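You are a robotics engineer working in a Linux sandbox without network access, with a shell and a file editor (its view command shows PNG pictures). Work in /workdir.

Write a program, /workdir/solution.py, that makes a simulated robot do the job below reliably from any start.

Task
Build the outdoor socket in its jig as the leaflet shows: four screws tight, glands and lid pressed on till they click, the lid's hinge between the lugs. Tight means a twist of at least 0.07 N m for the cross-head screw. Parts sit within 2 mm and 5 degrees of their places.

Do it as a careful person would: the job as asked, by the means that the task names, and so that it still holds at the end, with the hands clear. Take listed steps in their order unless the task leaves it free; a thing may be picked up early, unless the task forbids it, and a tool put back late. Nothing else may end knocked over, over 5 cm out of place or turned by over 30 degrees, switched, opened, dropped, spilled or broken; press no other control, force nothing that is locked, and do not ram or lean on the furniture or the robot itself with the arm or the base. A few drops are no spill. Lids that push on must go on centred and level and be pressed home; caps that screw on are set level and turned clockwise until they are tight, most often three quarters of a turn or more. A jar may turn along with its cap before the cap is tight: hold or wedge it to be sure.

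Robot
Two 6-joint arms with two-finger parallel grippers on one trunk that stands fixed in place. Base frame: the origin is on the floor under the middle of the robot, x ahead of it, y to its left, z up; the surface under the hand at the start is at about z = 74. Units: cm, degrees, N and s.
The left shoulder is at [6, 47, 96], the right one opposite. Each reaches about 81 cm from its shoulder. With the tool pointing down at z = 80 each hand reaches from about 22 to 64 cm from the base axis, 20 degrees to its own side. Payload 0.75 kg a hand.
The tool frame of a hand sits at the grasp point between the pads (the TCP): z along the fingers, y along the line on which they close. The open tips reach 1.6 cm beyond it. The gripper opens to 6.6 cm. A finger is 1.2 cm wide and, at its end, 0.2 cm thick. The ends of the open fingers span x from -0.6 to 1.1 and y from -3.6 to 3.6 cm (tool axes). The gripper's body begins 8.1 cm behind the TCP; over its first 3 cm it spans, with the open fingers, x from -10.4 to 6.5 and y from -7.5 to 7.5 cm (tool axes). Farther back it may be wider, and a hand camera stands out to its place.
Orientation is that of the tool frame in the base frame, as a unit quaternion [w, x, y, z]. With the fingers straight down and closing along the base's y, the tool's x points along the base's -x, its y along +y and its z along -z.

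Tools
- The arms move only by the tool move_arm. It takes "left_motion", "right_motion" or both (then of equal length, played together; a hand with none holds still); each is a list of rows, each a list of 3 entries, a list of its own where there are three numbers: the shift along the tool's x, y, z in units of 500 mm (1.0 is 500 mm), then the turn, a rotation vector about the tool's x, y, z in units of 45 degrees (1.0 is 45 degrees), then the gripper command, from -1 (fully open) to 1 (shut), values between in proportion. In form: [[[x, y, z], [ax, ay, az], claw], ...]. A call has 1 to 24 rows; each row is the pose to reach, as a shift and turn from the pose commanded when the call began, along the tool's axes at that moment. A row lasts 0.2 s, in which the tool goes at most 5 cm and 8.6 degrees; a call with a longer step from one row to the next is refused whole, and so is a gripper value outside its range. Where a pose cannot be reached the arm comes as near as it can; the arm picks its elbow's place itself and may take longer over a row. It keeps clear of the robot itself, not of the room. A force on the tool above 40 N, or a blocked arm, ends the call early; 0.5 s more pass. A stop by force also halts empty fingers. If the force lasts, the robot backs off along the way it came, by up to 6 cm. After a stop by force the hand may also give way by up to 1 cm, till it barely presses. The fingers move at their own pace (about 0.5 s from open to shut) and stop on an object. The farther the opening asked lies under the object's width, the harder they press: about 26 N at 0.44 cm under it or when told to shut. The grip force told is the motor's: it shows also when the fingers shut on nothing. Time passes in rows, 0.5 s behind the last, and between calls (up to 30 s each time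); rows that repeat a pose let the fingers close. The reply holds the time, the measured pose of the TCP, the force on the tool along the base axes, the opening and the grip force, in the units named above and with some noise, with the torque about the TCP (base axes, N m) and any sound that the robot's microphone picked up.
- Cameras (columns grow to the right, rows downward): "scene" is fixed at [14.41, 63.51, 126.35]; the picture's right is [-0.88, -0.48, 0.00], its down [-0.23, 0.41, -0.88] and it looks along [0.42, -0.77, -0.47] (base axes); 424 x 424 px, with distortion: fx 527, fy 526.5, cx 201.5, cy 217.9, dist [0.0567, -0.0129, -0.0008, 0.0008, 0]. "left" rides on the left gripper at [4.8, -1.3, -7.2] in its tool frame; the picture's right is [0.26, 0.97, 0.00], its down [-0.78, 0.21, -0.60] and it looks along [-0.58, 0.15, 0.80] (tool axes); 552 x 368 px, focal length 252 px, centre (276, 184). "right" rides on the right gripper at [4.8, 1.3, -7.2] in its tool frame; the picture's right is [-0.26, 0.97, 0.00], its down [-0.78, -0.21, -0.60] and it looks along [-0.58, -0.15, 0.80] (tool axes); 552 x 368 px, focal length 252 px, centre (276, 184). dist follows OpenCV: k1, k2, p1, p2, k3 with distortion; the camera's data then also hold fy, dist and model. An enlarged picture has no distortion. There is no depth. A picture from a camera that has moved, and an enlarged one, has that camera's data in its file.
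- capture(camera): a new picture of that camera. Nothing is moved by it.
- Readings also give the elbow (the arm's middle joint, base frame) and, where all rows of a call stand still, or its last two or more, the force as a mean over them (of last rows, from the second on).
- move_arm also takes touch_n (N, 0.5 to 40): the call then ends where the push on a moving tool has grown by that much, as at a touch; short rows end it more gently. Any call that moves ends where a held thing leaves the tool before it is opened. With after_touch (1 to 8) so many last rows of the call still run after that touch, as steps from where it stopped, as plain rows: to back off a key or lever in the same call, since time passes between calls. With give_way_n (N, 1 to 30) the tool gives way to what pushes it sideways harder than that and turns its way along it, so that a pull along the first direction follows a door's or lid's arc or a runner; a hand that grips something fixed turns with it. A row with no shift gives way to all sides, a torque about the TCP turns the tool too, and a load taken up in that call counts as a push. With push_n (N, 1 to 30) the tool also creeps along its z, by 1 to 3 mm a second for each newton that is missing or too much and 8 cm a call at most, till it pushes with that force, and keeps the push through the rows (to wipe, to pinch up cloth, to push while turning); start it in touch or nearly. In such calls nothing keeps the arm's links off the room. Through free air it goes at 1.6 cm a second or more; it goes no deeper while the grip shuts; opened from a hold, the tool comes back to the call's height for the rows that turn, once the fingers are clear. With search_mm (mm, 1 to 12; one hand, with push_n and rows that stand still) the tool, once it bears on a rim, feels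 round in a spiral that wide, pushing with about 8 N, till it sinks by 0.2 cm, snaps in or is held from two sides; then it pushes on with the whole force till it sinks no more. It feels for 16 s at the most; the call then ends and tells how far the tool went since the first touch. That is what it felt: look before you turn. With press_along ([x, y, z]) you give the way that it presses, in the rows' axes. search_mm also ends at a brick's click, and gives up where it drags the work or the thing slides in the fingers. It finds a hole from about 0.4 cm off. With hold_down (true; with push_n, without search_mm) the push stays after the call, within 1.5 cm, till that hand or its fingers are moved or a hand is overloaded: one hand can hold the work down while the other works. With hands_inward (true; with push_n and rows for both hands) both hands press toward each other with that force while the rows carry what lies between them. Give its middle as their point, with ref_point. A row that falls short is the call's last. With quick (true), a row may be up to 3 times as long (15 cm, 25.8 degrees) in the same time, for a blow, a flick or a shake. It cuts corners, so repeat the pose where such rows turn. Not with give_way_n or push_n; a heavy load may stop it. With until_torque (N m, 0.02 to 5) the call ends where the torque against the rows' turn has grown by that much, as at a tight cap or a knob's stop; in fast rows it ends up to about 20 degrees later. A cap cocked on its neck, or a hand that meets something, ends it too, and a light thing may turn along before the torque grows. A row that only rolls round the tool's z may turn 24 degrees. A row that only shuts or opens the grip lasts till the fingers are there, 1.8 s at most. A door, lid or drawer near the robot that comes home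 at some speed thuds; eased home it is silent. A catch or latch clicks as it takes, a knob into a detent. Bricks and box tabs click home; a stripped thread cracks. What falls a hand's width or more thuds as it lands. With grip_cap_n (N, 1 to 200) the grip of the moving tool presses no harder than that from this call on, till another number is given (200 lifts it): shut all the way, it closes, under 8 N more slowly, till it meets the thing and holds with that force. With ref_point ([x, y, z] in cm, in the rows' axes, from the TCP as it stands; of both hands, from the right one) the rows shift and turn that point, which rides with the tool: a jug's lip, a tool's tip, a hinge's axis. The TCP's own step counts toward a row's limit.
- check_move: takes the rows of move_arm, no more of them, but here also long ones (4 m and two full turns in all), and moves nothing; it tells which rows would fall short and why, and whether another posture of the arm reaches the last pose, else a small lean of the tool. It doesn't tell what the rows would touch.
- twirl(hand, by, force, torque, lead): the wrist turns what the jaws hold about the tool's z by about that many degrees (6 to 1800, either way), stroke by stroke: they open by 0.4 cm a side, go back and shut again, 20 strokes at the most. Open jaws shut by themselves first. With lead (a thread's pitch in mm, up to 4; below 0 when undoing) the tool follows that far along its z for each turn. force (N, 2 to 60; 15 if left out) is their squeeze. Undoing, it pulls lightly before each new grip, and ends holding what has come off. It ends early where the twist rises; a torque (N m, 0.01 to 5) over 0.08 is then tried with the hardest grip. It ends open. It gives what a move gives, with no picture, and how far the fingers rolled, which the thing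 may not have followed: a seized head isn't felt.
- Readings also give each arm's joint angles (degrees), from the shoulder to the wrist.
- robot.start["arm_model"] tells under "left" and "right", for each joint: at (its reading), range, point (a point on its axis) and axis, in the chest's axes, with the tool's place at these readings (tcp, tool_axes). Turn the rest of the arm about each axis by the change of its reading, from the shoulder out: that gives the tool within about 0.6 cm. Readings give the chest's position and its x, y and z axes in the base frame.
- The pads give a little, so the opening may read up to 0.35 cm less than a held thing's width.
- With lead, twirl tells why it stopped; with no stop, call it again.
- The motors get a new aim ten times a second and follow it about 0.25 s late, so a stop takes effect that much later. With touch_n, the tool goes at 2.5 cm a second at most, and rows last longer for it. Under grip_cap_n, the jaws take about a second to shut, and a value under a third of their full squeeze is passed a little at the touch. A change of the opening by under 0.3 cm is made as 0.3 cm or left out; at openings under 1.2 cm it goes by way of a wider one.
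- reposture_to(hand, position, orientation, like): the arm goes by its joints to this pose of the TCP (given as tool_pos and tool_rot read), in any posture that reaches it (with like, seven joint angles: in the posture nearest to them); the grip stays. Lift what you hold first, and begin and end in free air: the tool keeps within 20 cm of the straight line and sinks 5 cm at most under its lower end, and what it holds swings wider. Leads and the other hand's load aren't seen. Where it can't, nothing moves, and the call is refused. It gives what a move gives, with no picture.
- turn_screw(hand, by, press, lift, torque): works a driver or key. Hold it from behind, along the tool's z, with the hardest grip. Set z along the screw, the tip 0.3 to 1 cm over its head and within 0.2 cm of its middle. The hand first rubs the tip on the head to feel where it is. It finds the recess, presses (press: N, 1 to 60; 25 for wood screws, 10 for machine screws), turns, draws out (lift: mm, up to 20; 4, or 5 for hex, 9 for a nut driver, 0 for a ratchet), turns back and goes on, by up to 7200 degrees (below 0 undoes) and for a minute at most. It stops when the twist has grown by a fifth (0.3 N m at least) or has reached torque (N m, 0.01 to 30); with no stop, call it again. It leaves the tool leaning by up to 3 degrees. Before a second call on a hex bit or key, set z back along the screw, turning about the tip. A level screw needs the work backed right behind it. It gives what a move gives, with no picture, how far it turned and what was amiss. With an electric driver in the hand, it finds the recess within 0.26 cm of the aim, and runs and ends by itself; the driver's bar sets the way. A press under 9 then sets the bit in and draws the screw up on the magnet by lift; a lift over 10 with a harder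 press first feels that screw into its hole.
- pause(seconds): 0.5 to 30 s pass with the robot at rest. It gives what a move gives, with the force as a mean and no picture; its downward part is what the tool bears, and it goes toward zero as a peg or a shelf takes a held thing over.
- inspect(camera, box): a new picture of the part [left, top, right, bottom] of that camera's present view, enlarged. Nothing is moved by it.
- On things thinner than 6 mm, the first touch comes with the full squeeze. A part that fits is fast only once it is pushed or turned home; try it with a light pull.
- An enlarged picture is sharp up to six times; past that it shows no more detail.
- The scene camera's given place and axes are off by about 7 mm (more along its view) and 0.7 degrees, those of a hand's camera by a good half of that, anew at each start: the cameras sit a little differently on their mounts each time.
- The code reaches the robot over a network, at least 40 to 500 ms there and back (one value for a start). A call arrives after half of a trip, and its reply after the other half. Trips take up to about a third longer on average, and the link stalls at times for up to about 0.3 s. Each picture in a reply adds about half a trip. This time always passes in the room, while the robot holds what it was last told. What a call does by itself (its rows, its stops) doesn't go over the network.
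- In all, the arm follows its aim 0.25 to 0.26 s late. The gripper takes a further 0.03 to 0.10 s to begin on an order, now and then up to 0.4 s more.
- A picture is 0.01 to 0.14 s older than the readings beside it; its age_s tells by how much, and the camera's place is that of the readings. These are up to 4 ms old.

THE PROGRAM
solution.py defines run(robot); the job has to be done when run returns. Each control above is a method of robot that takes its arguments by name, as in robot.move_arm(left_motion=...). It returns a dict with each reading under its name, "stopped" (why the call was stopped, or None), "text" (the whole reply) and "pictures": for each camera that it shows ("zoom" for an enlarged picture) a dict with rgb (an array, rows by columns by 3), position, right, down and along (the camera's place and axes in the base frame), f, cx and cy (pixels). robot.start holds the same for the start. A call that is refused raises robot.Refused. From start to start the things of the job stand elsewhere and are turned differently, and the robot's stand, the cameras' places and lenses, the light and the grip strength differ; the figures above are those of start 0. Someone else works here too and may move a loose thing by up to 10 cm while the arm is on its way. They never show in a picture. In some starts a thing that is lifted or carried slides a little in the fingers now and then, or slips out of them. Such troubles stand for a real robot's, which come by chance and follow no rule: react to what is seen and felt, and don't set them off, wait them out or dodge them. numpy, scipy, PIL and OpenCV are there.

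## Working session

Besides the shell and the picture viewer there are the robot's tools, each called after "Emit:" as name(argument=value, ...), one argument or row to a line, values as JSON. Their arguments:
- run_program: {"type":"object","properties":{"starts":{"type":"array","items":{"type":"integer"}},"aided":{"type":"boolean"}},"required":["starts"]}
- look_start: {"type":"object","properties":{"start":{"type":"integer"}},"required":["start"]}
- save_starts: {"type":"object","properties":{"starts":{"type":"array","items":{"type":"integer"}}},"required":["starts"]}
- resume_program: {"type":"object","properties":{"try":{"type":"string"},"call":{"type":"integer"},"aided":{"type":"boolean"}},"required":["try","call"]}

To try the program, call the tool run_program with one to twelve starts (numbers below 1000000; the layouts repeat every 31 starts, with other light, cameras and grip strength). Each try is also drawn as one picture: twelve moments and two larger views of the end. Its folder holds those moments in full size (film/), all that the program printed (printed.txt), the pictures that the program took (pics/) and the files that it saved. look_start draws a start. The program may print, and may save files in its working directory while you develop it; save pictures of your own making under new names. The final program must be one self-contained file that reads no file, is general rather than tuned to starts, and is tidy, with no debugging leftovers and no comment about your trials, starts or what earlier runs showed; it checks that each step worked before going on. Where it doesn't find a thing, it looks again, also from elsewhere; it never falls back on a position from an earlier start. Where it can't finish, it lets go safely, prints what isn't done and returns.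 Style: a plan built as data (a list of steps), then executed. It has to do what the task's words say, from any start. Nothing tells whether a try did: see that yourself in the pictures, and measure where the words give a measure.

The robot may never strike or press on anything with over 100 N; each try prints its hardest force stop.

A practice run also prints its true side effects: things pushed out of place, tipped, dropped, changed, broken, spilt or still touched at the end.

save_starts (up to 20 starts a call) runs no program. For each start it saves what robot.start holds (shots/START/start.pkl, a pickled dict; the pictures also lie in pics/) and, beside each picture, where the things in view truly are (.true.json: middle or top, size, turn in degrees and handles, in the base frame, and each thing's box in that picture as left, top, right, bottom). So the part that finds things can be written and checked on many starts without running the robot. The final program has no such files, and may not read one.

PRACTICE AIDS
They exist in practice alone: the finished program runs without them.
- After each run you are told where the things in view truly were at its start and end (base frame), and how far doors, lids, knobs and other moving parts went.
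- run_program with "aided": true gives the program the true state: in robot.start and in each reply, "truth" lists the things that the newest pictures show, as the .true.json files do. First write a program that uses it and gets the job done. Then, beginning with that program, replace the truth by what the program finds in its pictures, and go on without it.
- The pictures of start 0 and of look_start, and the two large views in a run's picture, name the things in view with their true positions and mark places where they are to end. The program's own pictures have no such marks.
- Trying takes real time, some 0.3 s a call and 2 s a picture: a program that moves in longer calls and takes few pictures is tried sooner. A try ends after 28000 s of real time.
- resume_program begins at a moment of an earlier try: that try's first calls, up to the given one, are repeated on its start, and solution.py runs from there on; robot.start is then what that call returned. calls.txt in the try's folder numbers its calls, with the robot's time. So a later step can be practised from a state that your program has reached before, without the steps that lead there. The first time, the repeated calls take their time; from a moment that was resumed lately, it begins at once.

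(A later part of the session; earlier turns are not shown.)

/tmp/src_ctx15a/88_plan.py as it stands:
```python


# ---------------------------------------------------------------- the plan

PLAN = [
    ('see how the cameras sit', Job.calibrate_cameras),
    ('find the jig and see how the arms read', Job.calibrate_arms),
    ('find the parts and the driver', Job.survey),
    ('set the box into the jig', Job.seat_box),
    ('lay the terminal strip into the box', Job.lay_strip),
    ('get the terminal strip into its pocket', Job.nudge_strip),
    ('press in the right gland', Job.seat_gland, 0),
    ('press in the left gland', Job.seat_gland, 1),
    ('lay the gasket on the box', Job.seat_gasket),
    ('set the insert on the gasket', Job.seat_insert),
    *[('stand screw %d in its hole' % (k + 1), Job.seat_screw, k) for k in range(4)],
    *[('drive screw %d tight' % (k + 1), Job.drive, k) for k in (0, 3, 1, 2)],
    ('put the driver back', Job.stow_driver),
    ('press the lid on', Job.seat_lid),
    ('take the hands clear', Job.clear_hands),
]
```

```bash
cd /workdir; cat src/80_hands.py src/83_driver.py
```

```text
# ---------------------------------------------------------------- picking up and setting down

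RELAYS = [(x, y) for x in (29, 32, 35, 38, 41, 44) for y in range(-18, 19, 3)]


class Hands(Eyes):
    """Picks parts up, and passes them from hand to hand or from grip to grip by way of the table."""

    def risk(self, arm, part, grip, T, obstacles, seated=False):
        """How awkward it is for an arm to hold a part at T, coming from above or along the seat's axis; inf if it cannot."""
        tool = T @ grip.T
        if tool[2, 2] > -0.15:
            return np.inf
        drop, lift, opening = (T[:3, 2] * grip.drop, T[:3, 2] * part.lift, grip.loose) if seated else (0, Z * 3, grip.opening)
        way = arm.through([pose(lift) @ tool, pose(drop) @ tool], spare=2.5)
        if way is None:
            return np.inf
        above, q = way
        balls = np.vstack([self.balls(arm, p, opening, False) for p in (q, above)])
        tips, body = (self.room(balls[which], obstacles, False) for which in (balls[:, 3] == 0, balls[:, 3] > 0))
        if tips < part.gap or body < 0 or balls[:, 2].min() < TABLE - 0.1 and part is not self.gasket:
            return np.inf
        cramp = min(arm.leeway(q), arm.leeway(above), 15)
        straight = min(abs(q[4]), abs(above[4]))
        near = 0.3 / (min(tips, 2) - part.gap + 0.2) + 1 / (min(body, 2.5) + 0.3) - 0.35
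        near += 2.5 * max(1.5 - self.room(balls[balls[:, 3] > 0], [t for t in obstacles if t is self.driver]), 0)
        stretch = max(45 - q[2], 0) / 20 + 250 / min(q[2], above[2]) ** 2
        return near + 3 / cramp + max(20 - straight, 0) / 10 + grip.cost / 2 + seated * (stretch + grip.drop_cost)

    def choices(self, part, ways, poses, seated=False):
        """For each arm and grip that can hold the part in one of these poses: the least risk, and that pose."""
        obstacles, found = self.placed(part), {}
        for arm, grip, T in itertools.product(self.arms, ways, poses):
            risk = self.risk(arm, part, grip, T, obstacles, seated)
            if risk < found.get((arm, grip), (np.inf,))[0]:
                found[arm, grip] = risk, T
        return found

    def relays(self, part, rests, away=0.0):
        """Poses on the table at free places that both hands reach, at least so far from where the part is."""
        def space(place):
            ball = np.array([[*place, TABLE + 5, 0]])
            return min([6.0] + [t.shape.distance(apply(inv(t.T), ball[:, :3] - Z * h))[0] - part.radius
                                for t in self.placed(part) for h in (4.5, 2)])

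        def rank(place):
            far = max(norm(arm.shoulder[:2] - place) for arm in self.arms)
            return max(far - 56, 0) + 2 * (6 - space(place)) + 0.05 * norm(part.T[:2, 3] - place)

        best = []
        for place in sorted(RELAYS, key=rank):
            if space(place) > 1.5 and norm(part.T[:2, 3] - place) > away and all(norm(np.subtract(place, p)) > 5 for p in best):
                best.append(place)
        return [T for place in best[:4] for rest in rests
                for T in part.facings(flat(*place, TABLE) @ rest, 60 if part.round and rest[2, 2] > 0.9 else 15)]

    def first_move(self, part, starts, ends, relays):
        """The arm, the grip, the poses between which to move the part, and whether that is one of the ends and no relay."""
        def cheapest(options, poses, bound):
            """The best of these ways to hold the part that also works in one of the poses."""
            found = (bound,)
            for (arm, grip), (risk, T) in options:
                for place in poses if risk + grip.cost / 2 + 0.35 < found[0] else ():
                    if not grip.rough or place[2, :3] @ T[2, :3] > 0.85:
                        found = min(found, (risk + self.risk(arm, part, grip, place, obstacles), arm, grip, T, place),
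                                    key=lambda f: f[0])
            return found

        obstacles = self.placed(part)
        best = min(((risk + ends[key][0], *key, T, ends[key][1], True) for key, (risk, T) in starts.items() if key in ends),
                   key=lambda move: move[0], default=(np.inf,))
        starts, ends = (sorted(options.items(), key=lambda option: option[1][0]) for options in (starts, ends))
        for relay in relays if starts and ends else ():
            poses = part.alike(relay)[::2 if part.round else 1]
            onward = cheapest(ends, poses, best[0] - starts[0][1][0] - 0.5)
            there = cheapest(starts, poses, best[0] - onward[0] - 0.2) if len(onward) > 1 else ()
            if len(there) > 1:
                best = (there[0] + onward[0] + 0.2, *there[1:], False)
        return best[1:]

    def plan(self, part, aside=False):
        """The next move with a part: the arm, the grip, the pose to bring it to, and whether that is its seat.

        None if there is no way.  With `aside` the part is only to be put elsewhere on the table.
        """
        pinches = [grip for waist in part.waists[:1 + (part.up[2] < -0.5)] for grip in part.pinches(waist)]
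        starts = {**self.choices(part, part.grips, part.alike(part.T)), **self.choices(part, pinches, [part.T])}
        ends = self.choices(part, part.grips, part.alike(self.jig.T @ part.seat)[:None if part.round else 1], True)
        upright = [rest for rest in part.rests if rest[2, 2] > 0.9]
        same = [max(part.rests, key=lambda rest: max(T[2, :3] @ part.up for T in part.alike(rest)))] * bool(part.tumbled)
        better = [rest for rest in part.rests if 0.5 < rest[2, 2] - part.up[2] < 1.6]
        if aside:
            ends = {(arm, copy.copy(grip)): end for (arm, grip), end in ends.items()}
        move = self.first_move(part, starts, ends, self.relays(part, upright + same, 12 * aside))
        seated = bool(move) and move[-1]
        if not move and starts and ends and better:
            ends = self.choices(part, [grip for grip in pinches if not grip.rough],
                                [T for relay in self.relays(part, better)[::2] for T in part.alike(relay)[::1 + 3 * part.round]])
            move = self.first_move(part, starts, ends, self.relays(part, same))
        if not move:
            return None
        arm, grip, start, goal, _ = move
        grip.cost += 0.3                       # so that another one gets its turn if this one fails
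        grip = copy.copy(grip)
        grip.T = inv(part.T) @ start @ grip.T
        return arm, grip, goal @ inv(start) @ part.T, seated

    def carrier(self, part):
        """The stand if the part is on it, else the part itself."""
        return self.stand if any(held is part for held, _ in self.stand.holds) else part

    def detach(self, part):
        """Notes that a part no longer goes with any other thing."""
        for thing in self.things:
            thing.hold([h for h in thing.holds if thing is not part and h[0] is not part])

    def holder(self, thing):
        return next((arm for arm in self.arms if arm.held is thing), None)

    def pick(self, arm, part, grip):
        """Takes hold of a part and lifts it.  Gives False if it lies elsewhere than was thought."""
        def above(height):
            """The tool's pose on its way in, where the fingers' ends are so far over the part's top."""
            T = part.T @ grip.T
            return T @ pose(Z * (height + part.heights.max() - apply(T, TIP)[2]) / T[2, 2])

        before, onward = part.T, [part.T @ grip.T, pose(Z * 3) @ part.T @ grip.T]
        self.open_hand(arm, grip.opening)
        self.travel(arm, onward[1] if arm.through([above(2.5), *onward]) is None else above(2.5), *onward)
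        carrier = self.carrier(part)
        if not self.locate(arm, carrier, 1.0, 8):
            carrier.lose()
            return False
        if carrier is not part and not self.locate(arm, part, 0.4, 8):
            if part.fallen:
                self.detach(part)
            self.carrier(part).lose()
            return False
        moved = untwist(inv(before) @ part.T)
        if norm(moved[:3]) > 2.5 or norm(moved[3:]) > 20 or self.risk(arm, part, grip, part.T, self.placed(part)) == np.inf:
            return False
        for _ in range(4):
            arm.go(above(0.6), rest=2)
            if not self.locate(arm, part, 0.1):
                return False
            if norm(arm.off(above(0.6))) < 0.3:
                break
        goal = part.T @ grip.T
        floor = part.heights.min() if part.tumbled else TABLE
        dig = floor - apply(goal, hand_cloud(grip.opening, arm.sign)[:, :3])[:, 2].min()
        within = min(0.15, (grip.opening - grip.width) / 4)
        if dig > -0.3 * part.tumbled:
            arm.settle(pose(Z * (dig + 0.3)) @ goal, within=within, depth=0.15)
            arm.feel(pose(Z * dig) @ goal, -Z, 0.6, step=0.12)
        else:
            if within < 0.12:
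                arm.settle(above(0.3), goal[:3, 2], within=within)
            arm.settle(goal, goal[:3, 2], within=0.15, depth=0.1, tries=8)
        tool = arm.T
        arm.jaws(0, part.squeeze)
        if not grip.least < arm.width < grip.width + 0.3:
            arm.jaws(grip.opening)
            arm.go(above(2))
            part.fallen = True
            return False
        arm.held, arm.grip, arm.grasped = part, inv(tool) @ part.T, arm.width
        arm.grip[1, 3] = inv(grip.T)[1, 3]
        self.detach(part)
        arm.go(pose(Z * 3) @ arm.T, step=0.6, rest=2)
        arm.lifted = arm.q
        if not grip.rough:
            self.regard(arm, 0.15, 2)
        return True

    def release(self, arm, opening):
        part, arm.held = arm.held, None
        part.T = arm.T @ arm.grip
        arm.jaws(opening)
        return part

    def set_down(self, arm, grip, T):
        """Sets the held part on the table."""
        part = arm.held
        self.travel(arm, pose(Z * 3) @ T @ inv(arm.grip), T @ inv(arm.grip))
        if not grip.rough:
            self.regard(arm)
        tool = T @ inv(arm.grip)
        arm.go(pose(Z * 1.0) @ tool, step=0.5)
        arm.feel(tool, -Z, 1.2, apply(arm.grip, part.shape.centre))
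        arm.push([np.zeros(3)])
        self.release(arm, grip.opening)
        part.T, part.fallen = levelled(pose(np.r_[part.T[:2, 3], T[2, 3]], part.T), T[2, :3]), True
        part.askew = part.tumbled
        arm.go(pose(Z * 3.5) @ arm.T, rest=2)
        if not self.locate(arm, part, 0.8, 48 if grip.rough else 8):
            part.lose()

    def put_down(self, arm):
        """Sets the held part on the table in the easiest way that there is."""
        part, grip = arm.held, copy.copy(self.errand[1])
        part.T, grip.T = arm.T @ arm.grip, inv(arm.grip)
        obstacles = self.placed(part)
        poses = [T for relay in self.relays(part, part.rests) for T in part.alike(relay)[::1 + part.round]]
        risks = [self.risk(arm, part, grip, T, obstacles) + 3 * (1 - T[2, 2]) for T in poses]
        if min(risks, default=np.inf) < np.inf:
            self.set_down(arm, grip, poses[np.argmin(risks)])

# ---------------------------------------------------------------- the electric driver

DRIVER_GRIPS = [Grip(4.2, 6.0, z, heading, 82, True, 0.4, 0, z / 10 + abs(heading) / 5)
                for z in (15.5, 17, 18.5) for heading in (0, -4, 4, -8, 8, -12, 12)]
DRIVER_WEIGHT = 4.0
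RAKE_TILTS = (0, 15, -15)


class Driving(Hands):
    """Works the electric driver.  The hand holds it from the side, so that its camera sees the bit."""

    def comfort(self, arm, poses, opening, obstacles):
        """How much room the joints and the hand have in these tool poses; below 0 if they will not do."""
        way = arm.through(poses)
        if way is None:
            return -9.0
        return min(min(3.0, (arm.leeway(q) - 2) / 4, (abs(q[4]) - 15) / 8, self.room(self.balls(arm, q, opening, False), obstacles))
                   for q in way)

    def take_driver(self, height=0.0):
        """Takes the driver out of its block, holding it at least so far from its tip."""
        driver = self.driver

        def poses(grip):
            T = driver.T @ grip.T
            return [T @ pose(-Z * 7), T, pose(Z * 8.5) @ T]

        def merit(arm, grip):
            return self.comfort(arm, poses(grip), grip.opening, self.placed(driver)) - grip.cost

        self.search([driver])
        arm = min(self.arms, key=lambda arm: norm(arm.shoulder - driver.middle))
        ways = [grip for grip in DRIVER_GRIPS if grip.T[2, 3] > height]
        grip = max(ways, key=lambda grip: merit(arm, grip))
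        self.open_hand(arm, grip.opening)
        self.travel(arm, *poses(grip))
        if not self.locate(arm, driver, 1.0, 16):
            self.park(arm)
            driver.put(None)
            raise Trouble('the driver is not where it was')
        grip = max(ways, key=lambda grip: merit(arm, grip))
        driver.hold([])
        for back in (5, 3.2):
            arm.go(driver.T @ grip.T @ pose(-Z * back), rest=2)
            self.locate(arm, driver, 0.2)
        T = driver.T @ grip.T
        arm.settle(T, T[:3, 2], within=0.12, depth=0.12)
        tool = arm.T
        arm.jaws(0)
        arm.held, arm.grip, arm.grasped = driver, inv(tool) @ driver.T, arm.width
        arm.sag += arm.give(arm.q, -Z * DRIVER_WEIGHT, TIP)
        arm.go(pose(Z * 8.5) @ tool, step=0.7, rest=2)
        self.regard(arm, 0.3, 5)
        return arm

    def stance(self, arm, tip, stroke=np.zeros(3), headings=range(-80, 81, 10), tilts=(0,)):
        """The driver's pose with its bit at that point in which the arm has most room, also after a stroke; and that room."""
        def rated(heading, tilt):
            T = flat(*tip, heading) @ turned(Y * tilt)
            poses = [pose(shift) @ T @ inv(arm.grip) for shift in (Z * 3, Z * 0, stroke)]
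            return T, self.comfort(arm, poses, arm.width, obstacles) - abs(heading - np.median(headings)) / 400 - abs(tilt) / 100

        obstacles = self.placed()
        return max(itertools.starmap(rated, itertools.product(headings, tilts)), key=lambda way: way[1])

    @staticmethod
    def behind(part, way):
        """Where the bit comes down to push a part that way."""
        points = apply(part.T, part.shape.points)
        tip = part.middle + way * (((points - part.middle) @ way).min() - 0.8)
        return np.r_[tip[:2], part.heights.min() + min(np.ptp(part.heights) / 5, 0.35)]

    def clearing(self, arm, part):
        """The nearest place where a hand gets at a part from many sides, and to which it can slide straight."""
        def free(shift):
            points = [apply(pose(shift * k) @ part.T, part.spots) + Z * 0.3 for k in np.linspace(0, 1, 10)]
            gaps = [self.room(np.c_[p, np.zeros(len(p))], obstacles, False) for p in points]
            bit = self.behind(part, unit(shift)) + np.outer(np.arange(0.5, 9, 0.5), Z)
            return (all(gap > min(gaps[0] - 0.05 + 0.15 * k, 0.25 if raised else 1.0) for k, gap in enumerate(gaps)) and
                    self.room(np.c_[bit, np.zeros(len(bit))], obstacles) > 0.35)

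        def reached(shift):
            tips = [self.behind(part, unit(shift)) + shift * k for k in (0, 1, 0.5)]
            return all(self.stance(arm, tip, unit(shift) * 2, tilts=RAKE_TILTS)[1] > 0.3 for tip in tips)

        def sides(shift):
            T = flat(*(part.middle + shift)[:2], TABLE + min(np.ptp(part.heights) * 0.8, 3.6))
            return len({heading for heading, grip in probes for arm in self.arms
                        if self.risk(arm, part, grip, T, obstacles) < 1.8})

        obstacles, raised = self.placed(part), part.heights.min() > TABLE + 0.5
        probes = [(heading, grip) for heading in range(-90, 91, 15) for grip in grips(0, OPEN, 0, (heading,), (22, 36, 48))]
        for shift in (np.r_[way, 0] * far for far in range(3, 28, 2) for way in ring(1, 24)):
            if free(shift) and sides(shift) >= 5 and reached(shift):
                return part.middle + shift
        part.lose()
        raise Trouble('there is no room to move the %s to' % part.name)

    def rake(self, part):
        """Pushes a part along with the driver's bit, stroke by stroke, to where a hand reaches it."""
        def stroke():
            way = (goal - part.middle) * (1, 1, 0)
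            return self.behind(part, unit(way)), unit(way) * min(norm(way) + 1, 4.2)

        arm = self.holder(self.driver) or self.take_driver(18)
        goal, part.fallen, part.askew = self.clearing(arm, part), True, True
        for _ in range(20):
            if norm((goal - part.middle)[:2]) < 1.5:
                return
            T, comfort = self.stance(arm, *stroke(), tilts=RAKE_TILTS)
            if comfort < -0.2:
                raise Trouble('the driver does not get behind the ' + part.name)
            self.travel(arm, pose(Z * 3) @ T @ inv(arm.grip), T @ inv(arm.grip), margin=1.0)
            self.regard(arm)
            before = part.middle
            if not self.locate(arm, part, 1.0, 16):
                raise Trouble('the %s does not show' % part.name)
            goal = goal + part.middle - before
            tip, shift = stroke()
            tool = pose(tip, T) @ inv(arm.grip)
            for step in (Z * 3, Z * 0, shift, shift * 0.85, shift * 0.85 + Z * 3):
                arm.go(pose(step) @ tool, step=0.4)
            part.T = pose(shift * 0.6) @ part.T
            if part.heights.min() > TABLE + 0.5 or not self.locate(arm, part, 2.0, 56):
                part.lose()
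                self.search([part])
                if self.plan(part):
                    return
```

```bash
cd /workdir; cat src/85_job.py src/88_plan.py src/90_run.py
```

```text
# ---------------------------------------------------------------- the job

SEEKING = np.vstack([[0, 0], ring(0.18, 5)[[0, 2, 4, 1, 3]], ring(0.35, 7)[[0, 3, 6, 2, 5, 1, 4]]])    # strokes across a hole
# Places along the foot of the terminal strip where it may be pushed, each with the direction that it faces.
SHOVES = [(s * np.array(p), s * out) for s in (-1, 1)
          for p, out in (((1.7, 0, 0), X), ((-1.1, 0.8, 0), Y), ((0, 0.8, 0), Y), ((1.1, 0.8, 0), Y))]


class Job(Driving):
    """The steps of the leaflet."""

    errand = None
    retried = False

    def calibrate_cameras(self):
        for arm in self.arms:
            self.calibrate(arm)

    def calibrate_arms(self):
        """Finds the jig and looks at it from several places."""
        self.search([self.jig])
        for side, position, heading, lean in LOOKOUTS:
            arm, T = getattr(self, side), pose(position, pointing(heading, lean))
            if self.in_view(arm, self.jig, T) > 0.7 and blur(arm.doubt(self.jig.T, arm.solve(T))) > 0.2:
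                self.travel(arm, T)
                self.locate(arm, self.jig)

    def survey(self):
        self.search(self.things[:8])

    def fetch(self, part, aside=False):
        """Gets a part into a hand that can seat it, and gives that arm, the grip and the seat.  Or only puts it aside."""
        self.stow_driver()
        arm = self.holder(part)
        self.retried = bool(arm) and not self.retried
        if arm:
            self.travel(arm, arm.lifted)
            self.regard(arm, 0.3, 4)
            if not self.retried:
                self.put_down(arm)
        for _ in range(14):
            if not self.holder(part):
                self.search([self.carrier(part)])
                self.errand = self.plan(part, aside)
                if not self.errand:
                    self.make_way(part)
                    continue
                if not self.pick(self.errand[0], part, self.errand[1]):
                    continue
            arm, grip, goal, last = self.errand
            if not last:
                self.set_down(arm, grip, goal)
            if last or aside:
                return arm, grip, goal
        raise Trouble('could not get hold of the ' + part.name)

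    def make_way(self, part):
        """Puts aside what keeps the hands from a part or its seat, or else rakes the part out to where they reach it."""
        for other in (self.strip, self.gasket, self.insert, self.lid):
            if other is not part and other.T is not None and not other.fixed:
                T, other.T = other.T, None
                helps = self.plan(part)
                other.T = T
                if helps and self.plan(other, True):
                    self.fetch(other, True)
                    return
        if self.carrier(part) is not part or not self.choices(part, part.grips, part.alike(self.jig.T @ part.seat), True):
            raise Trouble('there is no way to bring the %s to its place' % part.name)
        self.rake(part)
        self.stow_driver()

    def sight_jig(self, arm, goal):
        """Unless the arm is known well in that posture, corrects it from one nearby where the held part hides little of the jig."""
        def merit(T):
            q = arm.solve(T, goal, spare=1)
            if q is None or self.room(self.balls(arm, q, arm.width), self.placed()) < 1.5:
                return -np.inf
            return min(self.in_view(arm, self.jig, T), 0.6) - 0.006 * arm.apart(q, goal)

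        views = [pose(shift) @ arm.tool(goal) for shift in itertools.product((-8, -4, -2, 0, 2, 4), range(-8, 9, 4), (0, 3, 7))]
        for T in sorted(views, key=merit, reverse=True)[:4]:
            print('  doubt %.2f' % blur(arm.doubt(self.jig.T, goal)))  # DEV
            if blur(arm.doubt(self.jig.T, goal)) > 0.16 and merit(T) > -np.inf:
                self.travel(arm, arm.solve(T, goal))
                if not self.locate(arm, self.jig):
                    arm.forget()

    def line_up(self, arm, seat, height, reference, within=0.08):
        """Brings the held part to rest on the axis of its seat, that far from it."""
        part, way, place = arm.held, -seat[:3, 2], inv(reference.T) @ seat
        for attempt in range(6):
            self.regard(arm)
            if not self.locate(arm, reference) and blur(arm.doubt(seat)) > 0.2:
                raise Trouble('the %s does not show' % reference.name)
            T, point = reference.T @ place @ pose(Z * height) @ inv(arm.grip), apply(arm.grip, Z * part.shape.low[2])
            off = arm.off(T, point)
            print('  line up', off.round(2), rotvec(arm.T @ inv(T)).round(1))  # DEV
            if arm.near(T, way, point, within * 1.2 + attempt ** 2 / 100, 0.25) and norm(rotvec(arm.T @ inv(T))) < 1.2 + attempt / 5:
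                return T, point
            arm.settle(T, way, point, within * (1 + attempt / 4))
        raise Trouble('the %s cannot be lined up' % part.name)

    def bring(self, part):
        """Fetches a part and holds it before its seat."""
        arm, grip, seat = self.fetch(part)
        poses = [seat @ pose(Z * height) @ inv(arm.grip) for height in (part.lift, grip.drop)]
        way = arm.through(poses)
        if way is not None:
            self.sight_jig(arm, way[0])
        self.travel(arm, *poses)
        return arm, grip, seat

    def leave(self, arm, grip, seat, away=4.0):
        """Lets go of a part at its seat and backs off."""
        part = self.release(arm, grip.loose)
        part.T, part.fixed = seat, True
        arm.go(pose(seat[:3, 2] * away) @ arm.T, step=0.6, rest=2)
        arm.jaws(OPEN)

    def sits(self, arm, part, seat):
        """Looks whether a part lies in its seat, and notes where it is.  None if it does not show."""
        if not self.locate(arm, self.jig):
            return None
        pic = self.snap(arm, apply(part.T, part.shape.points), 1.0)
        reach, prior = (0.6, spread(0.3, 0.3, 6, 4)) if part.period else (0.2, spread(0.3, 0.02, 4, 4))
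        fit = self.match(arm, pic, part, [part.T], reach, prior)
        if fit.score < min(part.sure, 0.55) or fit.count < 60:
            return None
        seen = arm.T @ arm.camera @ fit.T
        sight = (seen - arm.T @ arm.camera)[:3, 3]
        misjudged = np.clip((seat - seen)[:3, 3] @ unit(sight), *np.array([-0.0008, 0.0008]) * (sight @ sight))
        off = untwist(inv(seat) @ pose(misjudged * unit(sight)) @ seen)
        print('  misfit', part.name, off)  # DEV
        part.fixed = all(np.less([norm(off[:2]), abs(off[2]), norm(off[3:])], part.misfit))
        part.T, part.askew = seat if part.fixed else seen, not part.fixed
        return part.fixed

    def verify(self, part):
        """Makes sure that a part lies in its seat; in doubt, from other sides too.  The strip need only be near it."""
        seat, seen = part.T, False
        for arm, q in [(self.errand[0], None), *self.viewpoints(part.middle, 18)]:
            if q is not None:
                self.travel(arm, q)
            seen |= self.sits(arm, part, seat) is not None
            if seen and (part.fixed or part is self.strip):
                return
        if not seen:
            part.lose(fallen=True)
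        raise Trouble('the %s does not sit right' % part.name)

    def fit(self, part, seat_it):
        """Brings a part to its seat, seats it in its own way and makes sure of it.  The jig is then known by the big ones too."""
        if not part.fixed:
            seat_it(*self.bring(part))
        self.verify(part)
        if part in (self.box, self.gasket, self.insert):
            self.jig.hold(self.jig.holds + [(part, inv(self.jig.T) @ part.T)])

    @staticmethod
    def work_in(arm, seat, point, depth, step=0.2):
        """Brings the held part along its seat's axis to `depth` of it, wriggling it where it catches."""
        T, way, arm.heard = seat @ inv(arm.grip), -seat[:3, 2], ''
        for _ in range(3):
            short = arm.feel(T, way, 0.3, point, 4, step)
            aim = max(short - 0.6, 0)
            if short > depth and not arm.wriggle(pose(-way * aim) @ T, way, point, SEEKING @ seat[:3, :2].T, max(depth - aim, 0.3), 3):
                break
            if -arm.off(T, point) @ way < depth:
                return
        arm.go(pose(-way * arm.held.lift) @ T, step=0.4)
        raise Trouble('the %s does not go in' % arm.held.name)

    def press_home(self, arm, way, point, forces):
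        """Pushes ever harder till there is a click."""
        T = arm.T
        for force in forces:
            arm.push([way * force * k for k in (0.7, 0.85, 1)], point, T)
            print('   press', force, arm.off(T, point).round(2), arm.force.round(1))  # DEV
            if 'snap' in arm.heard:
                break
        arm.push([way * force * k for k in (0.6, 0.3, 0)], point, arm.T)
        return 'snap' in arm.heard

    def poke(self, arm, spot):
        """Presses down on a spot under the hand with the shut fingers till there is a click."""
        point = min((TIP + X * x for x in (-0.48, 0.48)), key=lambda p: apply(arm.T, p)[2])
        T = pose(spot - apply(arm.T, point)) @ arm.T
        arm.jaws(0)
        arm.settle(pose(Z * 0.9) @ T, point=point, within=0.15)
        arm.feel(T, -Z, 0.3, point)
        clicked = self.press_home(arm, -Z, point, (10, 15, 20, 25, 30, 34))
        arm.go(pose(Z * 4) @ T, step=0.6, rest=2)
        arm.jaws(OPEN)
        return clicked

    def seat_box(self, arm, grip, seat):
        _, point = self.line_up(arm, seat, 5.9, self.jig, 0.1)
        self.work_in(arm, seat, point, 0.4, step=0.4)
        self.leave(arm, grip, seat)

    def lay_strip(self, arm, grip, seat):
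        """Lets the strip go over its pocket: lower down the fingers have no room to open."""
        self.line_up(arm, seat, 4.0, self.jig, 0.12)
        self.line_up(arm, seat, grip.drop, self.jig, 0.04)
        self.leave(arm, grip, seat, 5.0)

    def nudge_strip(self):
        """If the strip has caught on the rim of its pocket, pushes it with the driver's bit till it drops in."""
        def tool(tip, z):
            return pose(apply(seat, np.r_[np.clip(tip[:2], -2.25, 2.25), z]), upright) @ inv(arm.grip)

        strip = self.strip
        if strip.fixed:
            return
        seat = min(strip.alike(self.jig.T @ strip.seat), key=lambda T: norm(rotvec(inv(T) @ strip.T)))
        arm = self.holder(self.driver) or self.take_driver()
        upright, _ = self.stance(arm, seat[:3, 3])
        self.travel(arm, tool(X, 7.5))
        for k in range(16):
            self.regard(arm)
            if self.sits(arm, strip, seat):
                break
            now = inv(seat) @ strip.T
            spot, out = max(SHOVES, key=lambda s: (apply(now, s[0]) - s[0]) @ (s[1] * (1, 1.6, 0) + 0.5 * Z))
            over = max((apply(now, spot) - spot) @ out, 0)
            touch = apply(now, spot + Z) + 0.28 * out
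            start, end = touch + 0.3 * out, touch - (over + 0.06 + 0.01 * k) * out
            print('  shove', spot, 'over %.2f' % over, start.round(2), end.round(2))  # DEV
            tip = arm.grip[:3, 3]
            arm.go(tool(start, 3.2), rest=2)
            arm.settle(tool(start, 2.3), point=tip, within=0.1)
            arm.go(tool(start, 0.75), step=0.3, rest=2)
            print('   down', arm.off(tool(start, 0.75), tip).round(2), arm.force)  # DEV
            arm.go(tool(end, 0.75), step=0.08, rest=2)
            print('   end', arm.off(tool(end, 0.75), tip).round(2), arm.force)  # DEV
            arm.go(tool(start, 0.9), step=0.2)
            arm.go(tool(start, 3.2), step=0.5, rest=2)
        arm.go(tool(X, 3.2))
        arm.go(tool(X, 7.5), rest=2)
        if not strip.fixed:
            raise Trouble('the terminal strip does not drop into its pocket')

    def press_in(self, gland):
        if gland.fixed:
            return
        arm, grip, seat = self.bring(gland)
        _, point = self.line_up(arm, seat, 1.2, self.jig, 0.06)
        self.work_in(arm, seat, point, 0.6)
        if not self.press_home(arm, -seat[:3, 2], point, (10, 14, 18, 22, 26)):
            arm.go(seat @ pose(Z * gland.lift) @ inv(arm.grip), step=0.4)
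            raise Trouble('the %s did not click' % gland.name)
        self.leave(arm, grip, seat, gland.lift)

    def seat_gasket(self, arm, grip, seat):
        self.line_up(arm, seat, 1.3, self.jig, 0.12)
        self.line_up(arm, seat, grip.drop, self.jig, 0.06)
        self.leave(arm, grip, seat)

    def seat_insert(self, arm, grip, seat):
        self.line_up(arm, seat, 3.5, self.jig, 0.2)
        _, point = self.line_up(arm, seat, 1.0, self.jig, 0.05)
        self.work_in(arm, seat, point, 0.9)
        self.leave(arm, grip, seat)

    def seat_screw(self, arm, grip, seat):
        self.hole.T = pose(seat[:3, 3] - Z * 0.8)
        self.locate(arm, self.jig)
        self.locate(arm, self.hole, 0.15)
        for k in range(10):
            aim = self.hole.T[:3, 3] + np.r_[0.35 * SEEKING[max(k - 2, 0)], 0.8]
            above, point = self.line_up(arm, pose(aim, seat), 1.5, self.hole, 0.04)
            T = pose(-Z * 1.5) @ above
            short = arm.feel(T, -Z, 0.0, point, force=2.0, step=0.25)
            if short < 0.38 or short < 0.9 and arm.wriggle(T, -Z, point, at_height(0.8 * SEEKING[:6], 0), 0.3, 2):
                break
            arm.go(pose(Z * 0.3) @ above, step=0.4)
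        else:
            raise Trouble('%s does not go into its hole' % arm.held.name)
        self.leave(arm, grip, seat)

    def drive(self, screw):
        """Runs a screw in till the driver's clutch clicks."""
        arm = self.holder(self.driver) or self.take_driver()
        hole = apply(self.jig.T, screw.seat[:3, 3])
        head, _ = self.stance(arm, hole)
        self.travel(arm, pose(Z * 2) @ head @ inv(arm.grip))
        if self.locate(arm, self.jig) and self.locate(arm, screw, 0.2):
            head[:2, 3] += np.clip(screw.T[:3, 3] - hole, -0.08, 0.08)[:2]
        _, tip = self.line_up(arm, head, 0.6, self.jig, 0.15)
        T = head @ inv(arm.grip)
        for _ in range(4):
            arm.settle(pose(-Z * 0.1) @ T, point=tip, within=0.08, depth=0.15)
            arm.feel(T, -Z, 1.0, tip, force=1.5)
            if arm.near(T, Z, tip, 0.2, 1.0):
                break
        arm.heard, forces = '', np.linspace(2, 12, 5)
        for _ in range(8):
            arm.push([-Z * force for force in forces], tip, pose(Z * arm.off(T, tip)[2]) @ T, rest=10)
            forces = [12]
            if 'click' in arm.heard:
                break
        sunk = arm.near(pose(-Z * 0.8) @ T, Z, tip, 0.3, 0.25)
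        print('   drive', arm.off(T, tip), arm.force)  # DEV
        arm.push([-Z * 6, -Z * 2], tip)
        unwound = arm.T @ arm.grip @ turned(Z * 3) @ inv(arm.grip)
        arm.go(unwound, step=0.3, rest=2)
        arm.go(pose(Z * 1.8) @ unwound, step=0.25, rest=2)
        if 'click' not in arm.heard or not sunk:
            raise Trouble('%s did not run in tight' % screw.name)
        screw.T = pose(hole - Z * 0.43)

    def stow_driver(self):
        arm = self.holder(self.driver)
        if not arm:
            return
        self.bore.T = self.block.T
        mouth, _ = self.stance(arm, self.bore.T[:3, 3], -Z * BORE_DEPTH, yaw_of(self.block.T) + np.arange(-15, 16, 3))
        self.travel(arm, pose(Z * 2.5) @ mouth @ inv(arm.grip))
        if not self.locate(arm, self.bore, 1.2):
            raise Trouble('the hole in the tool block does not show')
        _, tip = self.line_up(arm, pose(self.bore.T[:3, 3], mouth), 0.8, self.bore, 0.12)
        self.work_in(arm, pose(self.bore.T[:3, 3] - Z * BORE_DEPTH, mouth), tip, 0.9, step=0.4)
        arm.sag -= arm.give(arm.q, -Z * DRIVER_WEIGHT, TIP)
        arm.push([np.zeros(3)])
        self.release(arm, OPEN)
        self.driver.T = pose(self.bore.T[:3, 3] - Z * BORE_DEPTH, levelled(self.driver.T))
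        self.driver.hold([(self.block, inv(self.driver.T) @ self.block.T)])
        self.driver.askew = True
        arm.go(arm.T @ pose(-Z * 7), rest=2)

    def seat_lid(self, arm, grip, seat):
        self.line_up(arm, seat, 1.8, self.jig, 0.15)
        _, point = self.line_up(arm, seat, 0.9, self.jig, 0.05)
        self.work_in(arm, seat, point, 0.37)
        self.leave(arm, grip, seat)
        self.lid.fixed = False
        if 'snap' not in arm.heard and not self.poke(arm, apply(seat, Z * 0.95)):
            raise Trouble('the lid did not click')
        self.lid.fixed = True

    def clear_hands(self):
        for arm in self.arms:
            self.park(arm)

    def give_up(self):
        """Puts down what the hands hold and takes them clear."""
        for arm in self.arms:
            with contextlib.suppress(Trouble, self.robot.Refused):
                if arm.held is self.driver:
                    self.stow_driver()
                elif arm.held:
                    self.put_down(arm)
                self.park(arm)


# ---------------------------------------------------------------- the plan

def make_plan(job):
    """The steps in the leaflet's order: what each is for, its method and that method's arguments."""
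    return [
        ('see how the cameras sit', job.calibrate_cameras),
        ('find the jig and see how the arms read', job.calibrate_arms),
        ('find the parts and the driver', job.survey),
        ('set the box into the jig', job.fit, job.box, job.seat_box),
        ('lay the terminal strip into the box', job.fit, job.strip, job.lay_strip),
        ('get the terminal strip into its pocket', job.nudge_strip),
        *[('press in the ' + gland.name, job.press_in, gland) for gland in job.glands],
        ('lay the gasket on the box', job.fit, job.gasket, job.seat_gasket),
        ('set the insert on the gasket', job.fit, job.insert, job.seat_insert),
        *[('stand %s in its hole' % screw.name, job.fit, screw, job.seat_screw) for screw in job.screws],
        *[('drive %s tight' % job.screws[k].name, job.drive, job.screws[k]) for k in (0, 3, 1, 2)],
        ('put the driver back', job.stow_driver),
        ('press the lid on', job.fit, job.lid, job.seat_lid),
        ('take the hands clear', job.clear_hands),
    ]


def attempt(job, task, step, arguments):
    """Does a step, and again if it goes wrong.  Tells whether it worked in the end."""
    for _ in range(7):
        try:
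            step(*arguments)
            return True
        except (Trouble, job.robot.Refused) as trouble:
            print('Trying to %s: %s' % (task, trouble))
    return False


def run(robot):
    job = Job(robot)
    plan = make_plan(job)
    for number, (task, step, *arguments) in enumerate(plan):
        if not attempt(job, task, step, arguments):
            job.give_up()
            print('Not done: ' + '; '.join(left[0] for left in plan[number:]))
            return
    print('The socket is built.')
```

```bash
cd /workdir; cat dev/lib.py dev/tail.py dev/full.py dev/stress.py dev/t_rec2.py dev/mk.py
```

```text
import glob,sys
sys.path.insert(0,'/workdir/dev')
from u import save,mont,load,truth
import pickle,json,time
import os
for _f in sorted(glob.glob('/workdir/src/*.py')):
    if os.path.basename(_f)<os.environ.get('UPTO','89'): exec(compile(open(_f).read(),_f,'exec'))
np.set_printoptions(suppress=True,linewidth=200,precision=3)
def picfile(run,i):
    f=glob.glob(f'/workdir/runs/{run:03d}_*/pics/{i:03d}_*.png')[0]
    d=json.load(open(f[:-3]+'json')); d['rgb']=cv2.imread(f)[...,::-1].copy(); return Picture(d)
def draw(pic,items,k=2,crop=True,gain=1.0):
    im=cv2.resize(np.clip(pic.rgb*float(gain),0,255).astype(np.uint8),None,fx=k,fy=k,interpolation=cv2.INTER_CUBIC); us=[]
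    for i,(sh,T) in enumerate(items):
        o=Outline(pic,sh,T,[x for j,x in enumerate(items) if j!=i],3.0)
        if not len(o.P): continue
        u,n,off,w=o.search(pic,T,3); g=(w*np.exp(-.5*(off/1.)**2)).max(1)
        if i==0: us=u
        for p,q,sg in zip(u,g,o.signed):
            c=((0,255,0) if sg else (0,255,255)) if q>.3 else ((255,0,0) if sg else (255,0,255))
            x,y=np.round((p+.5)*k-.5).astype(int); im[max(y,0):y+2,max(x,0):x+2]=c
    if crop and len(us):
        a=np.maximum((us.min(0)-15)*k,0).astype(int); b=((us.max(0)+15)*k).astype(int); im=im[a[1]:b[1],a[0]:b[0]]
    return im
def tune(make,par,free,obs,iters=6,widths=(3,1.5,1),step=0.01,verbose=True,prior=None):
    "obs: list of [pic,T,others]; refines poses and the shape's parameters together"
    for it in range(iters):
        wd=widths[min(it*len(widths)//iters,len(widths)-1)]
        sh=make(**par); H=np.eye(len(free))/0.3**2; b=np.zeros(len(free))
        shp=[make(**{**par,k:par[k]+step}) for k in free]; sc=[]
        from scipy.spatial import cKDTree
        for ob in obs:
            pic=ob[0]; f=refine(pic,sh,ob[1],ob[2],widths=(wd,),prior=prior); ob[1]=T=f.T; sc.append(f.score)
            o=Outline(pic,sh,T,ob[2],2.0); u,n,off,w=o.search(pic,T,int(2.5*wd+2))
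            near=w*np.exp(-.5*(off/wd)**2); tot=near.sum(1); r=(near*off).sum(1)/np.maximum(tot,1e-9); W=tot/(tot+.25)
            J=o.slopes(pic,T,np.zeros(3)); K=[]
            for s2 in shp:
                o2=Outline(pic,s2,T,ob[2],2.0); u2,n2=o2.project(pic,T)
                dd,ii=cKDTree(np.c_[u2,n2*6]).query(np.c_[u,n*6])
                K.append(np.where(dd<2.5,np.sum((u2[ii]-u)*unit(n+n2[ii]),1)/step,0))
            K=np.array(K).T; A=(J.T*W)@J+(np.eye(6)*1e-3 if prior is None else prior); B=(J.T*W)@K; Ai=inv(A)
            H+=(K.T*W)@K-B.T@Ai@B; b+=(K.T*W)@r-B.T@Ai@((J.T*W)@r)
        d=np.linalg.solve(H,b)
        for k,x in zip(free,d): par[k]+=float(np.clip(x,-.15,.15))
    if verbose: print({k:round(v,3) for k,v in par.items()},'\n sd',np.sqrt(np.diag(inv(H))),'\n scores',np.round(sc,2))
    return par
def rectify(pic,T,o,a,b,ra,rb,ppc=40,gain=1.,grid=1.):
    "plane o+a*s+b*t in the frame T (camera frame); s to the right, t upward"
    s=np.arange(ra[0],ra[1],1/ppc); t=np.arange(rb[1],rb[0],-1/ppc); S,Tt=np.meshgrid(s,t)
    u=pic.pixels(apply(T,np.array(o)+S[...,None]*np.array(a)+Tt[...,None]*np.array(b))).astype(np.float32)
    im=np.clip(cv2.remap(pic.rgb,u[...,0],u[...,1],cv2.INTER_CUBIC)*float(gain),0,255).astype(np.uint8)
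    for x in np.arange(np.ceil(ra[0]/grid)*grid,ra[1],grid):
        i=int(round((x-ra[0])*ppc)); im[::4,min(i,im.shape[1]-1)]=(255,0,0) if abs(x)<1e-6 else (0,255,0); cv2.putText(im,f'{x:g}',(i+1,10),0,.35,(255,255,0))
    for y in np.arange(np.ceil(rb[0]/grid)*grid,rb[1],grid):
        j=int(round((rb[1]-y)*ppc)); im[min(j,im.shape[0]-1),::4]=(255,0,0) if abs(y)<1e-6 else (0,255,0); cv2.putText(im,f'{y:g}',(0,j-1),0,.35,(255,255,0))
    return im
def rundir(run): return sorted(glob.glob(f'/workdir/runs/{run}*'),key=len)[0]
def zoom(run,p):
    f=[f for f in sorted(glob.glob(rundir(run)+'/pics/*_zoom.png'),key=lambda f:int(f.split('/')[-1].split('_')[0])) if '/000_' not in f]
    n=pickle.load(open(rundir(run)+'/at_end.pkl','rb')).get('pics') or max(log(run))
    f=f[len(f)-n+p-1]
    d=json.load(open(f[:-3]+'json')); d['rgb']=cv2.imread(f)[...,::-1].copy(); return Picture(d)
SH={'jig':'JIG','stand':'STAND','electric driver':'DRIVER','box':'BOX','insert':'INSERT','lid':'LID','gasket':'GASKET','terminal strip':'STRIP','right gland':'GLAND','left gland':'GLAND','tool block':'BLOCK','hole in the tool block':'BORE','gasket rest':'REST'}
def shape_of(n): return make_fingers(n) if not isinstance(n,str) else SCREW_HOLE if n=='screw hole' else SCREW if 'screw' in n else globals()[SH[n]]
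def log(run): return {e['p']:e for e in pickle.load(open(rundir(run)+'/log.pkl','rb'))}
def ob(run,p):
    e=log(run)[p]; return [zoom(run,p),e['T'],[(shape_of(n),T) for n,T in e['others']]]
class Rb: pass
def bench(run,markname='end',cls=None):
    d=pickle.load(open(rundir(run)+'/at_%s.pkl'%markname,'rb')); r=Rb(); r.start=d['start']; r.n=0
    for v in r.start['pictures'].values(): v['rgb']=np.zeros((368,552,3),np.uint8)
    b=(cls or Job)(r)
    for a,s in zip(b.arms,d['arms']):
        a.__dict__.update(s); a.held=None if s['held'] is None else b.things[s['held']]
    for t,s in zip(b.things,d['things']):
        t.__dict__.update(s); t.hold([(b.things[i],T) for i,T in s['holds']])
    return b
def stand_at(b,e):
    arm=getattr(b,e['side']); arm.errors,arm.covariance,arm.q,arm.camera=e['errors'].copy(),e['P'],e['q'],e['camera']
    arm.reading=arm.links(arm.q)[0]; return arm

def look_of(e):
    sh=shape_of(e['name']); H=e.get('holds',[])
    return Shape(sh.solids+[s.moved(T) for n,T in H for s in shape_of(n).solids],sh.marks+[s.moved(T) for n,T in H for s in shape_of(n).marks])
def why(b,part,poses,seated,arms=None,show=25):
    rows=[]
    for arm in arms or b.arms:
      for T in poses:
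        for g in part.grips:
            drop,lift,op=(g.drop,part.lift,g.loose) if seated else (0,3.,g.opening)
            q=arm.solve(T@pose(Z*drop)@g.T,np.array([0,0,0,0,60,0]),spare=2)
            if q is None: continue
            ab=arm.solve(T@pose(Z*lift)@g.T,q,spare=2)
            B=b.balls(arm,q,op,False); gaps={t.name:round(float(b.room(B,[t],False)),2) for t in b.placed(part)}; gaps['table']=round(float(b.room(B,[],False)),2)
            k=min(gaps,key=gaps.get)
            if gaps[k]>=gaps['table']: k='table/back'
            rows.append((min(gaps.values()),arm.side[0],g.lean,'F' if g.flipped else 'n',(T@g.T)[:3,2].round(2),(T@g.T)[:3,1].round(2),k,q.round(0),None if ab is None else round(np.abs(ab-q).max())))
    for r in sorted(rows,key=lambda r:-r[0])[:show]: print(*r)

# ================================================================ DEV
import pickle, base64, zlib
np.set_printoptions(suppress=True, linewidth=200, precision=2)
import builtins
_out = open('dev.txt', 'w')
def print(*a, **k):
    builtins.print(*a, **k, file=_out, flush=True)
    if str(a[0]).startswith(('TROUBLE', 'ALL DONE', 'CRASH')): builtins.print(*a)
class Counted:
    def __init__(s, robot, n=0):
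        s._r, s.n, s.pics, s.truth, s.clock = robot, n, 0, None, 0
        s.start = robot.start
    def __getattr__(s, k):
        f = getattr(s._r, k)
        if k == 'Refused': return f
        def g(**a):
            s.n += 1
            r = f(**a)
            if k == 'inspect': s.pics += 1
            s.truth = r.get('truth', s.truth); s.clock = r.get('clock', s.clock)
            if k == 'check_move' and 'short' in r['text']: print('  [%d] CHECK' % s.n, r['text'][:400])
            if 'out of reach' in r['text']: print('  [%d] SHORT' % s.n, [l for l in r['text'].split('\n') if 'out of reach' in l])
            if r.get('stopped'): print('  [%d] STOPPED' % s.n, r['stopped'])
            for l in r['text'].split('\n'):
                if any(w in l.lower() for w in ('sound', 'snap', 'click', 'thud', 'crack', 'heard', 'microphone')): print('  [%d] ' % s.n, l[:200])
            return r
        return g
LOG = []
_match = Eyes.match
def _m(self, arm, pic, thing, guesses, reach, prior):
    fit = _match(self, arm, pic, thing, guesses, reach, prior)
    if pic.f > arm.lens.f * 1.001 or len(guesses) < 4:
        W = arm.T @ arm.camera @ fit.T; g = min(guesses, key=lambda g: norm(rotvec(inv(g) @ W)))
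        print('  [%d p%d] %s sees %s %.2f n%d reach %.1f d' % (self.robot.n, self.robot.pics, arm.side[0], thing.name, fit.score, fit.count, reach), (W - g)[:3, 3], rotvec(W @ inv(g)).round(1))
        names = {id(t.shape): t.name for t in self.things}
        LOG.append(dict(n=self.robot.n, p=self.robot.pics, side=arm.side, name=thing.name, holds=[(h.name, T) for h, T in thing.holds], T=fit.T, score=fit.score, guesses=guesses, reach=reach, prior=prior,
                        others=[(names.get(id(s), round(arm.width, 2)), T) for s, T in self.around(arm, thing, guesses[0])],
                        cam=arm.T @ arm.camera, camera=arm.camera, q=arm.q, truth=self.robot.truth, errors=arm.errors.copy(), P=arm.covariance, info=fit.info, count=fit.count, evidence=fit.evidence))
    return fit
Eyes.match = _m
def traced(cls, name, show):
    f = getattr(cls, name)
    def g(self, *a, **k):
        r = f(self, *a, **k); print('[%d] %s' % (self.robot.n, name), show(self, r, *a, **k)); return r
    setattr(cls, name, g)
traced(Driving, 'clearing', lambda s, r, a, p: (p.T[:3, 3], r))
traced(Hands, 'plan', lambda s, r, p, *a: r and (p.name, a, r[0].side, r[1].lean, apply(r[1].T, TIP), 'F' if r[1].flipped else 'n', r[2][:2, 3], round(yaw_of(r[2])), (r[2] @ r[1].T)[:3, 2], r[3]))
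traced(Hands, 'pick', lambda s, r, arm, p, g: (r, arm.width, None if not r else untwist(g.T @ arm.grip)))
traced(Arm, 'jaws', lambda s, r, o, *a: (o, s.width))
traced(Arm, 'settle', lambda s, r, T, *a, **k: (s.off(T), rotvec(s.T @ inv(T))))
SET = []
_follow = Arm.follow
def _f(self, path, learn=0.6, rest=1, **o):
    sag, q0 = self.sag.copy(), self.q
    r = _follow(self, path, learn, rest, **o)
    if learn != 0.6: SET.append(dict(n=self.robot.n, side=self.side, path=path[-5:], q0=q0, q=self.q, sag=sag, way=self.way, off=self.off(self.tool(path[-1])), held=self.held and self.held.name))
    return r
Arm.follow = _f
def dump(b):
    idx = lambda t: None if t is None else b.things.index(t)
    return dict(n=b.robot.n, pics=b.robot.pics, start={k: v for k, v in b.robot.start.items()},
                arms=[{k: (idx(v) if k == 'held' else v) for k, v in a.__dict__.items() if k not in ('robot', 'lens')} for a in b.arms],
                things=[dict({k: v for k, v in t.__dict__.items() if k in ('T', 'fixed', 'height', 'done', 'fallen', 'last_seen', 'askew')}, holds=[(idx(h), T) for h, T in t.holds]) for t in b.things],
                extra=getattr(b, 'extra', None), at_block=getattr(b, 'at_block', None))
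def mark(b, name):
    d = dump(b); st = d['start'] = {k: v for k, v in d['start'].items() if k != 'truth'}
    st['pictures'] = {k: {kk: (vv[:1, :1] * 0 if kk == 'rgb' else vv) for kk, vv in v.items()} for k, v in st['pictures'].items()}
    pickle.dump(d, open('at_%s.pkl' % name, 'wb')); print('MARK', name, 'call', b.robot.n, 'clock', b.robot.clock)
def begin(cls, robot, state):
    if state is None:
        b = cls(Counted(robot)); b.extra = None; return b
    d = pickle.loads(zlib.decompress(base64.b64decode(state)))
    r = Counted(robot, d['n']); r.start = d['start']
    for v in r.start['pictures'].values(): v['rgb'] = np.zeros((368, 552, 3), np.uint8)
    b = cls(r); b.extra = d['extra']; b.at_block = d.get('at_block')
    for a, s in zip(b.arms, d['arms']):
        a.__dict__.update(s); a.held = None if s['held'] is None else b.things[s['held']]
    for t, s in zip(b.things, d['things']):
        t.__dict__.update(s); t.hold([(b.things[i], T) for i, T in s['holds']])
    return b
def tru(b, name):
    for t in b.robot.truth or []:
        if name in t['name']: print('  TRUTH', t['name'], t['centre'], 'yaw', wrap(t.get('yaw', 0) + 90), 'tilt', t.get('tilt'))
def run(robot):
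    b = begin(Job, robot, STATE)
    try: experiment(b)
    except Trouble as e: print('TROUBLE', e)
    except Exception:
        import traceback; print('CRASH', traceback.format_exc()[-700:])
    finally:
        pickle.dump(LOG, open('log.pkl', 'wb')); pickle.dump(SET, open('set.pkl', 'wb')); mark(b, 'end'); print(('.' * 99 + '\n') * 0, end='')
def again(f, *a, n=3):
    for k in range(n):
        try: return f(*a)
        except Slipped as e: print('SLIP', e)
    raise Trouble('slips')
def near_truth(b, name, p):
    c=[t for t in b.robot.truth or [] if name in t['name']]
    if c:
        t=min(c,key=lambda x:norm(np.subtract(x['centre'][:2],p[:2]))); print('  TRUTH', t['name'], t.get('pivot',t['centre']), 'yaw', t.get('yaw',t.get('now')), 'tilt', t.get('tilt'), t.get('foot_top_z','')); return t
def experiment(b):
    import time,traceback
    for k,(task,step,*args) in enumerate(make_plan(b)):
        if k<(b.extra or 0): continue
        b.extra=k; mark(b,'s%d'%k); print('STEP',k,task); t0=time.process_time()
        for attempt in range(7):
            try: step(*args); break
            except (Trouble,b.robot.Refused) as e: print('TROUBLE in',k,task,':',e)
        else: b.give_up(); return
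        print('CPU %.0f'%(time.process_time()-t0))
    print('ALL DONE')
# drops parts on purpose, to try the recovery
def experiment(b):
    import time,traceback,collections
    rng=np.random.default_rng(int(abs(b.robot.start['left_wrist_force'][0])*1000+b.robot.start['left_tool_pos'][0]*100+b.robot.start['right_tool_pos'][2]*1e4)+SEED)
    drops=collections.Counter(); _send=Arm.send; _pick=Hands.pick
    def pick(self,arm,part,grip):
        arm.fuse=None
        r=_pick(self,arm,part,grip)
        key=part.name.split()[-1] if 'screw' not in part.name else 'screw'
        if r and key in ODDS and drops[part.name]<MOST and rng.random()<ODDS[key]:
            arm.fuse=int(rng.integers(0,22))
        return r
    def send(self,aims,rest=1,**o):
        if self.held and self.held is not b.driver and getattr(self,'fuse',None) is not None and len(aims)>1:
            if self.fuse<len(aims):
                k,self.fuse,part,claw=self.fuse,None,self.held,self.claw; drops[part.name]+=1
                _send(self,aims[:k+1],0)
                self.held=None; self.claw=float(np.clip(1-2*(self.width+0.7)/OPEN,-1,1))
                print('DROP',part.name,(self.T@self.grip)[:3,3])
                _send(self,aims[k:k+4],1); self.claw=claw; _send(self,[self.aim],3)
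                part.T=self.T@self.grip; part.lose(True); raise Slipped('dropped '+part.name)
            self.fuse-=len(aims)
        return _send(self,aims,rest,**o)
    Arm.send=send; Hands.pick=pick
    for k,(task,step,*args) in enumerate(make_plan(b)):
        if k<(b.extra or 0) or 14<=k<=18: continue
        b.extra=k; mark(b,'s%d'%k); print('STEP',k,task); t0=time.process_time()
        for attempt in range(7):
            try: step(*args); break
            except (Trouble,b.robot.Refused) as e: print('TROUBLE in' if 'dropped' not in str(e) else 'trouble in',k,task,':',e)
        else: b.give_up(); print('TROUBLE: gave up; drops',sum(drops.values())); return
        print('CPU %.0f'%(time.process_time()-t0))
    print('ALL DONE; drops',sum(drops.values()))
# re-rank all recover() hypotheses logged in runs
import sys; sys.path.insert(0,'/workdir/dev')
from lib import *
for run in sys.argv[1:]:
    try: L=pickle.load(open(rundir(run)+'/log.pkl','rb'))
    except Exception: continue
    b=bench(run); by={}
    for e in L:
        if len(e['guesses'])>3 and abs(e['reach']-1-0.3*next((t.radius for t in b.things if t.name==e['name']),0))<1e-3: by.setdefault(e['p'],[]).append(e)
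    for p,es in by.items():
        if os.environ.get('ONLY','') not in es[0]['name']: continue
        pic=zoom(run,p); out=[]
        for e in es:
            arm=stand_at(b,e); t=next(t for t in b.things if t.name==e['name']); t.hold([])
            b.around=lambda *a:[(shape_of(n),T) for n,T in e['others']]
            f=b.match(arm,pic,t,e['guesses'],e['reach'],e['prior']); out.append('%.2f n%3d e%4.0f'%(f.score,f.count,f.evidence))
        print(run,p,e['name'],' | '.join(out))
# usage: mk.py experiment.py [RUN_START mark]
import sys,glob,base64,zlib,pickle
s=''.join(open(f).read() for f in sorted(glob.glob('/workdir/src/[1-8]*.py')))+open('/workdir/dev/tail.py').read()+open(sys.argv[1]).read()
st=None
if len(sys.argv)>2:
    f=sorted(glob.glob('/workdir/runs/%s*/at_%s.pkl'%(sys.argv[2],sys.argv[3])),key=len)[0]; raw=open(f,'rb').read(); st=base64.b64encode(zlib.compress(raw)).decode(); print(f,'call',pickle.loads(raw)['n'])
open('/workdir/solution.py','w').write(s+'\nSTATE=%r\n'%st)
compile(open('/workdir/solution.py').read(),'s','exec')
```

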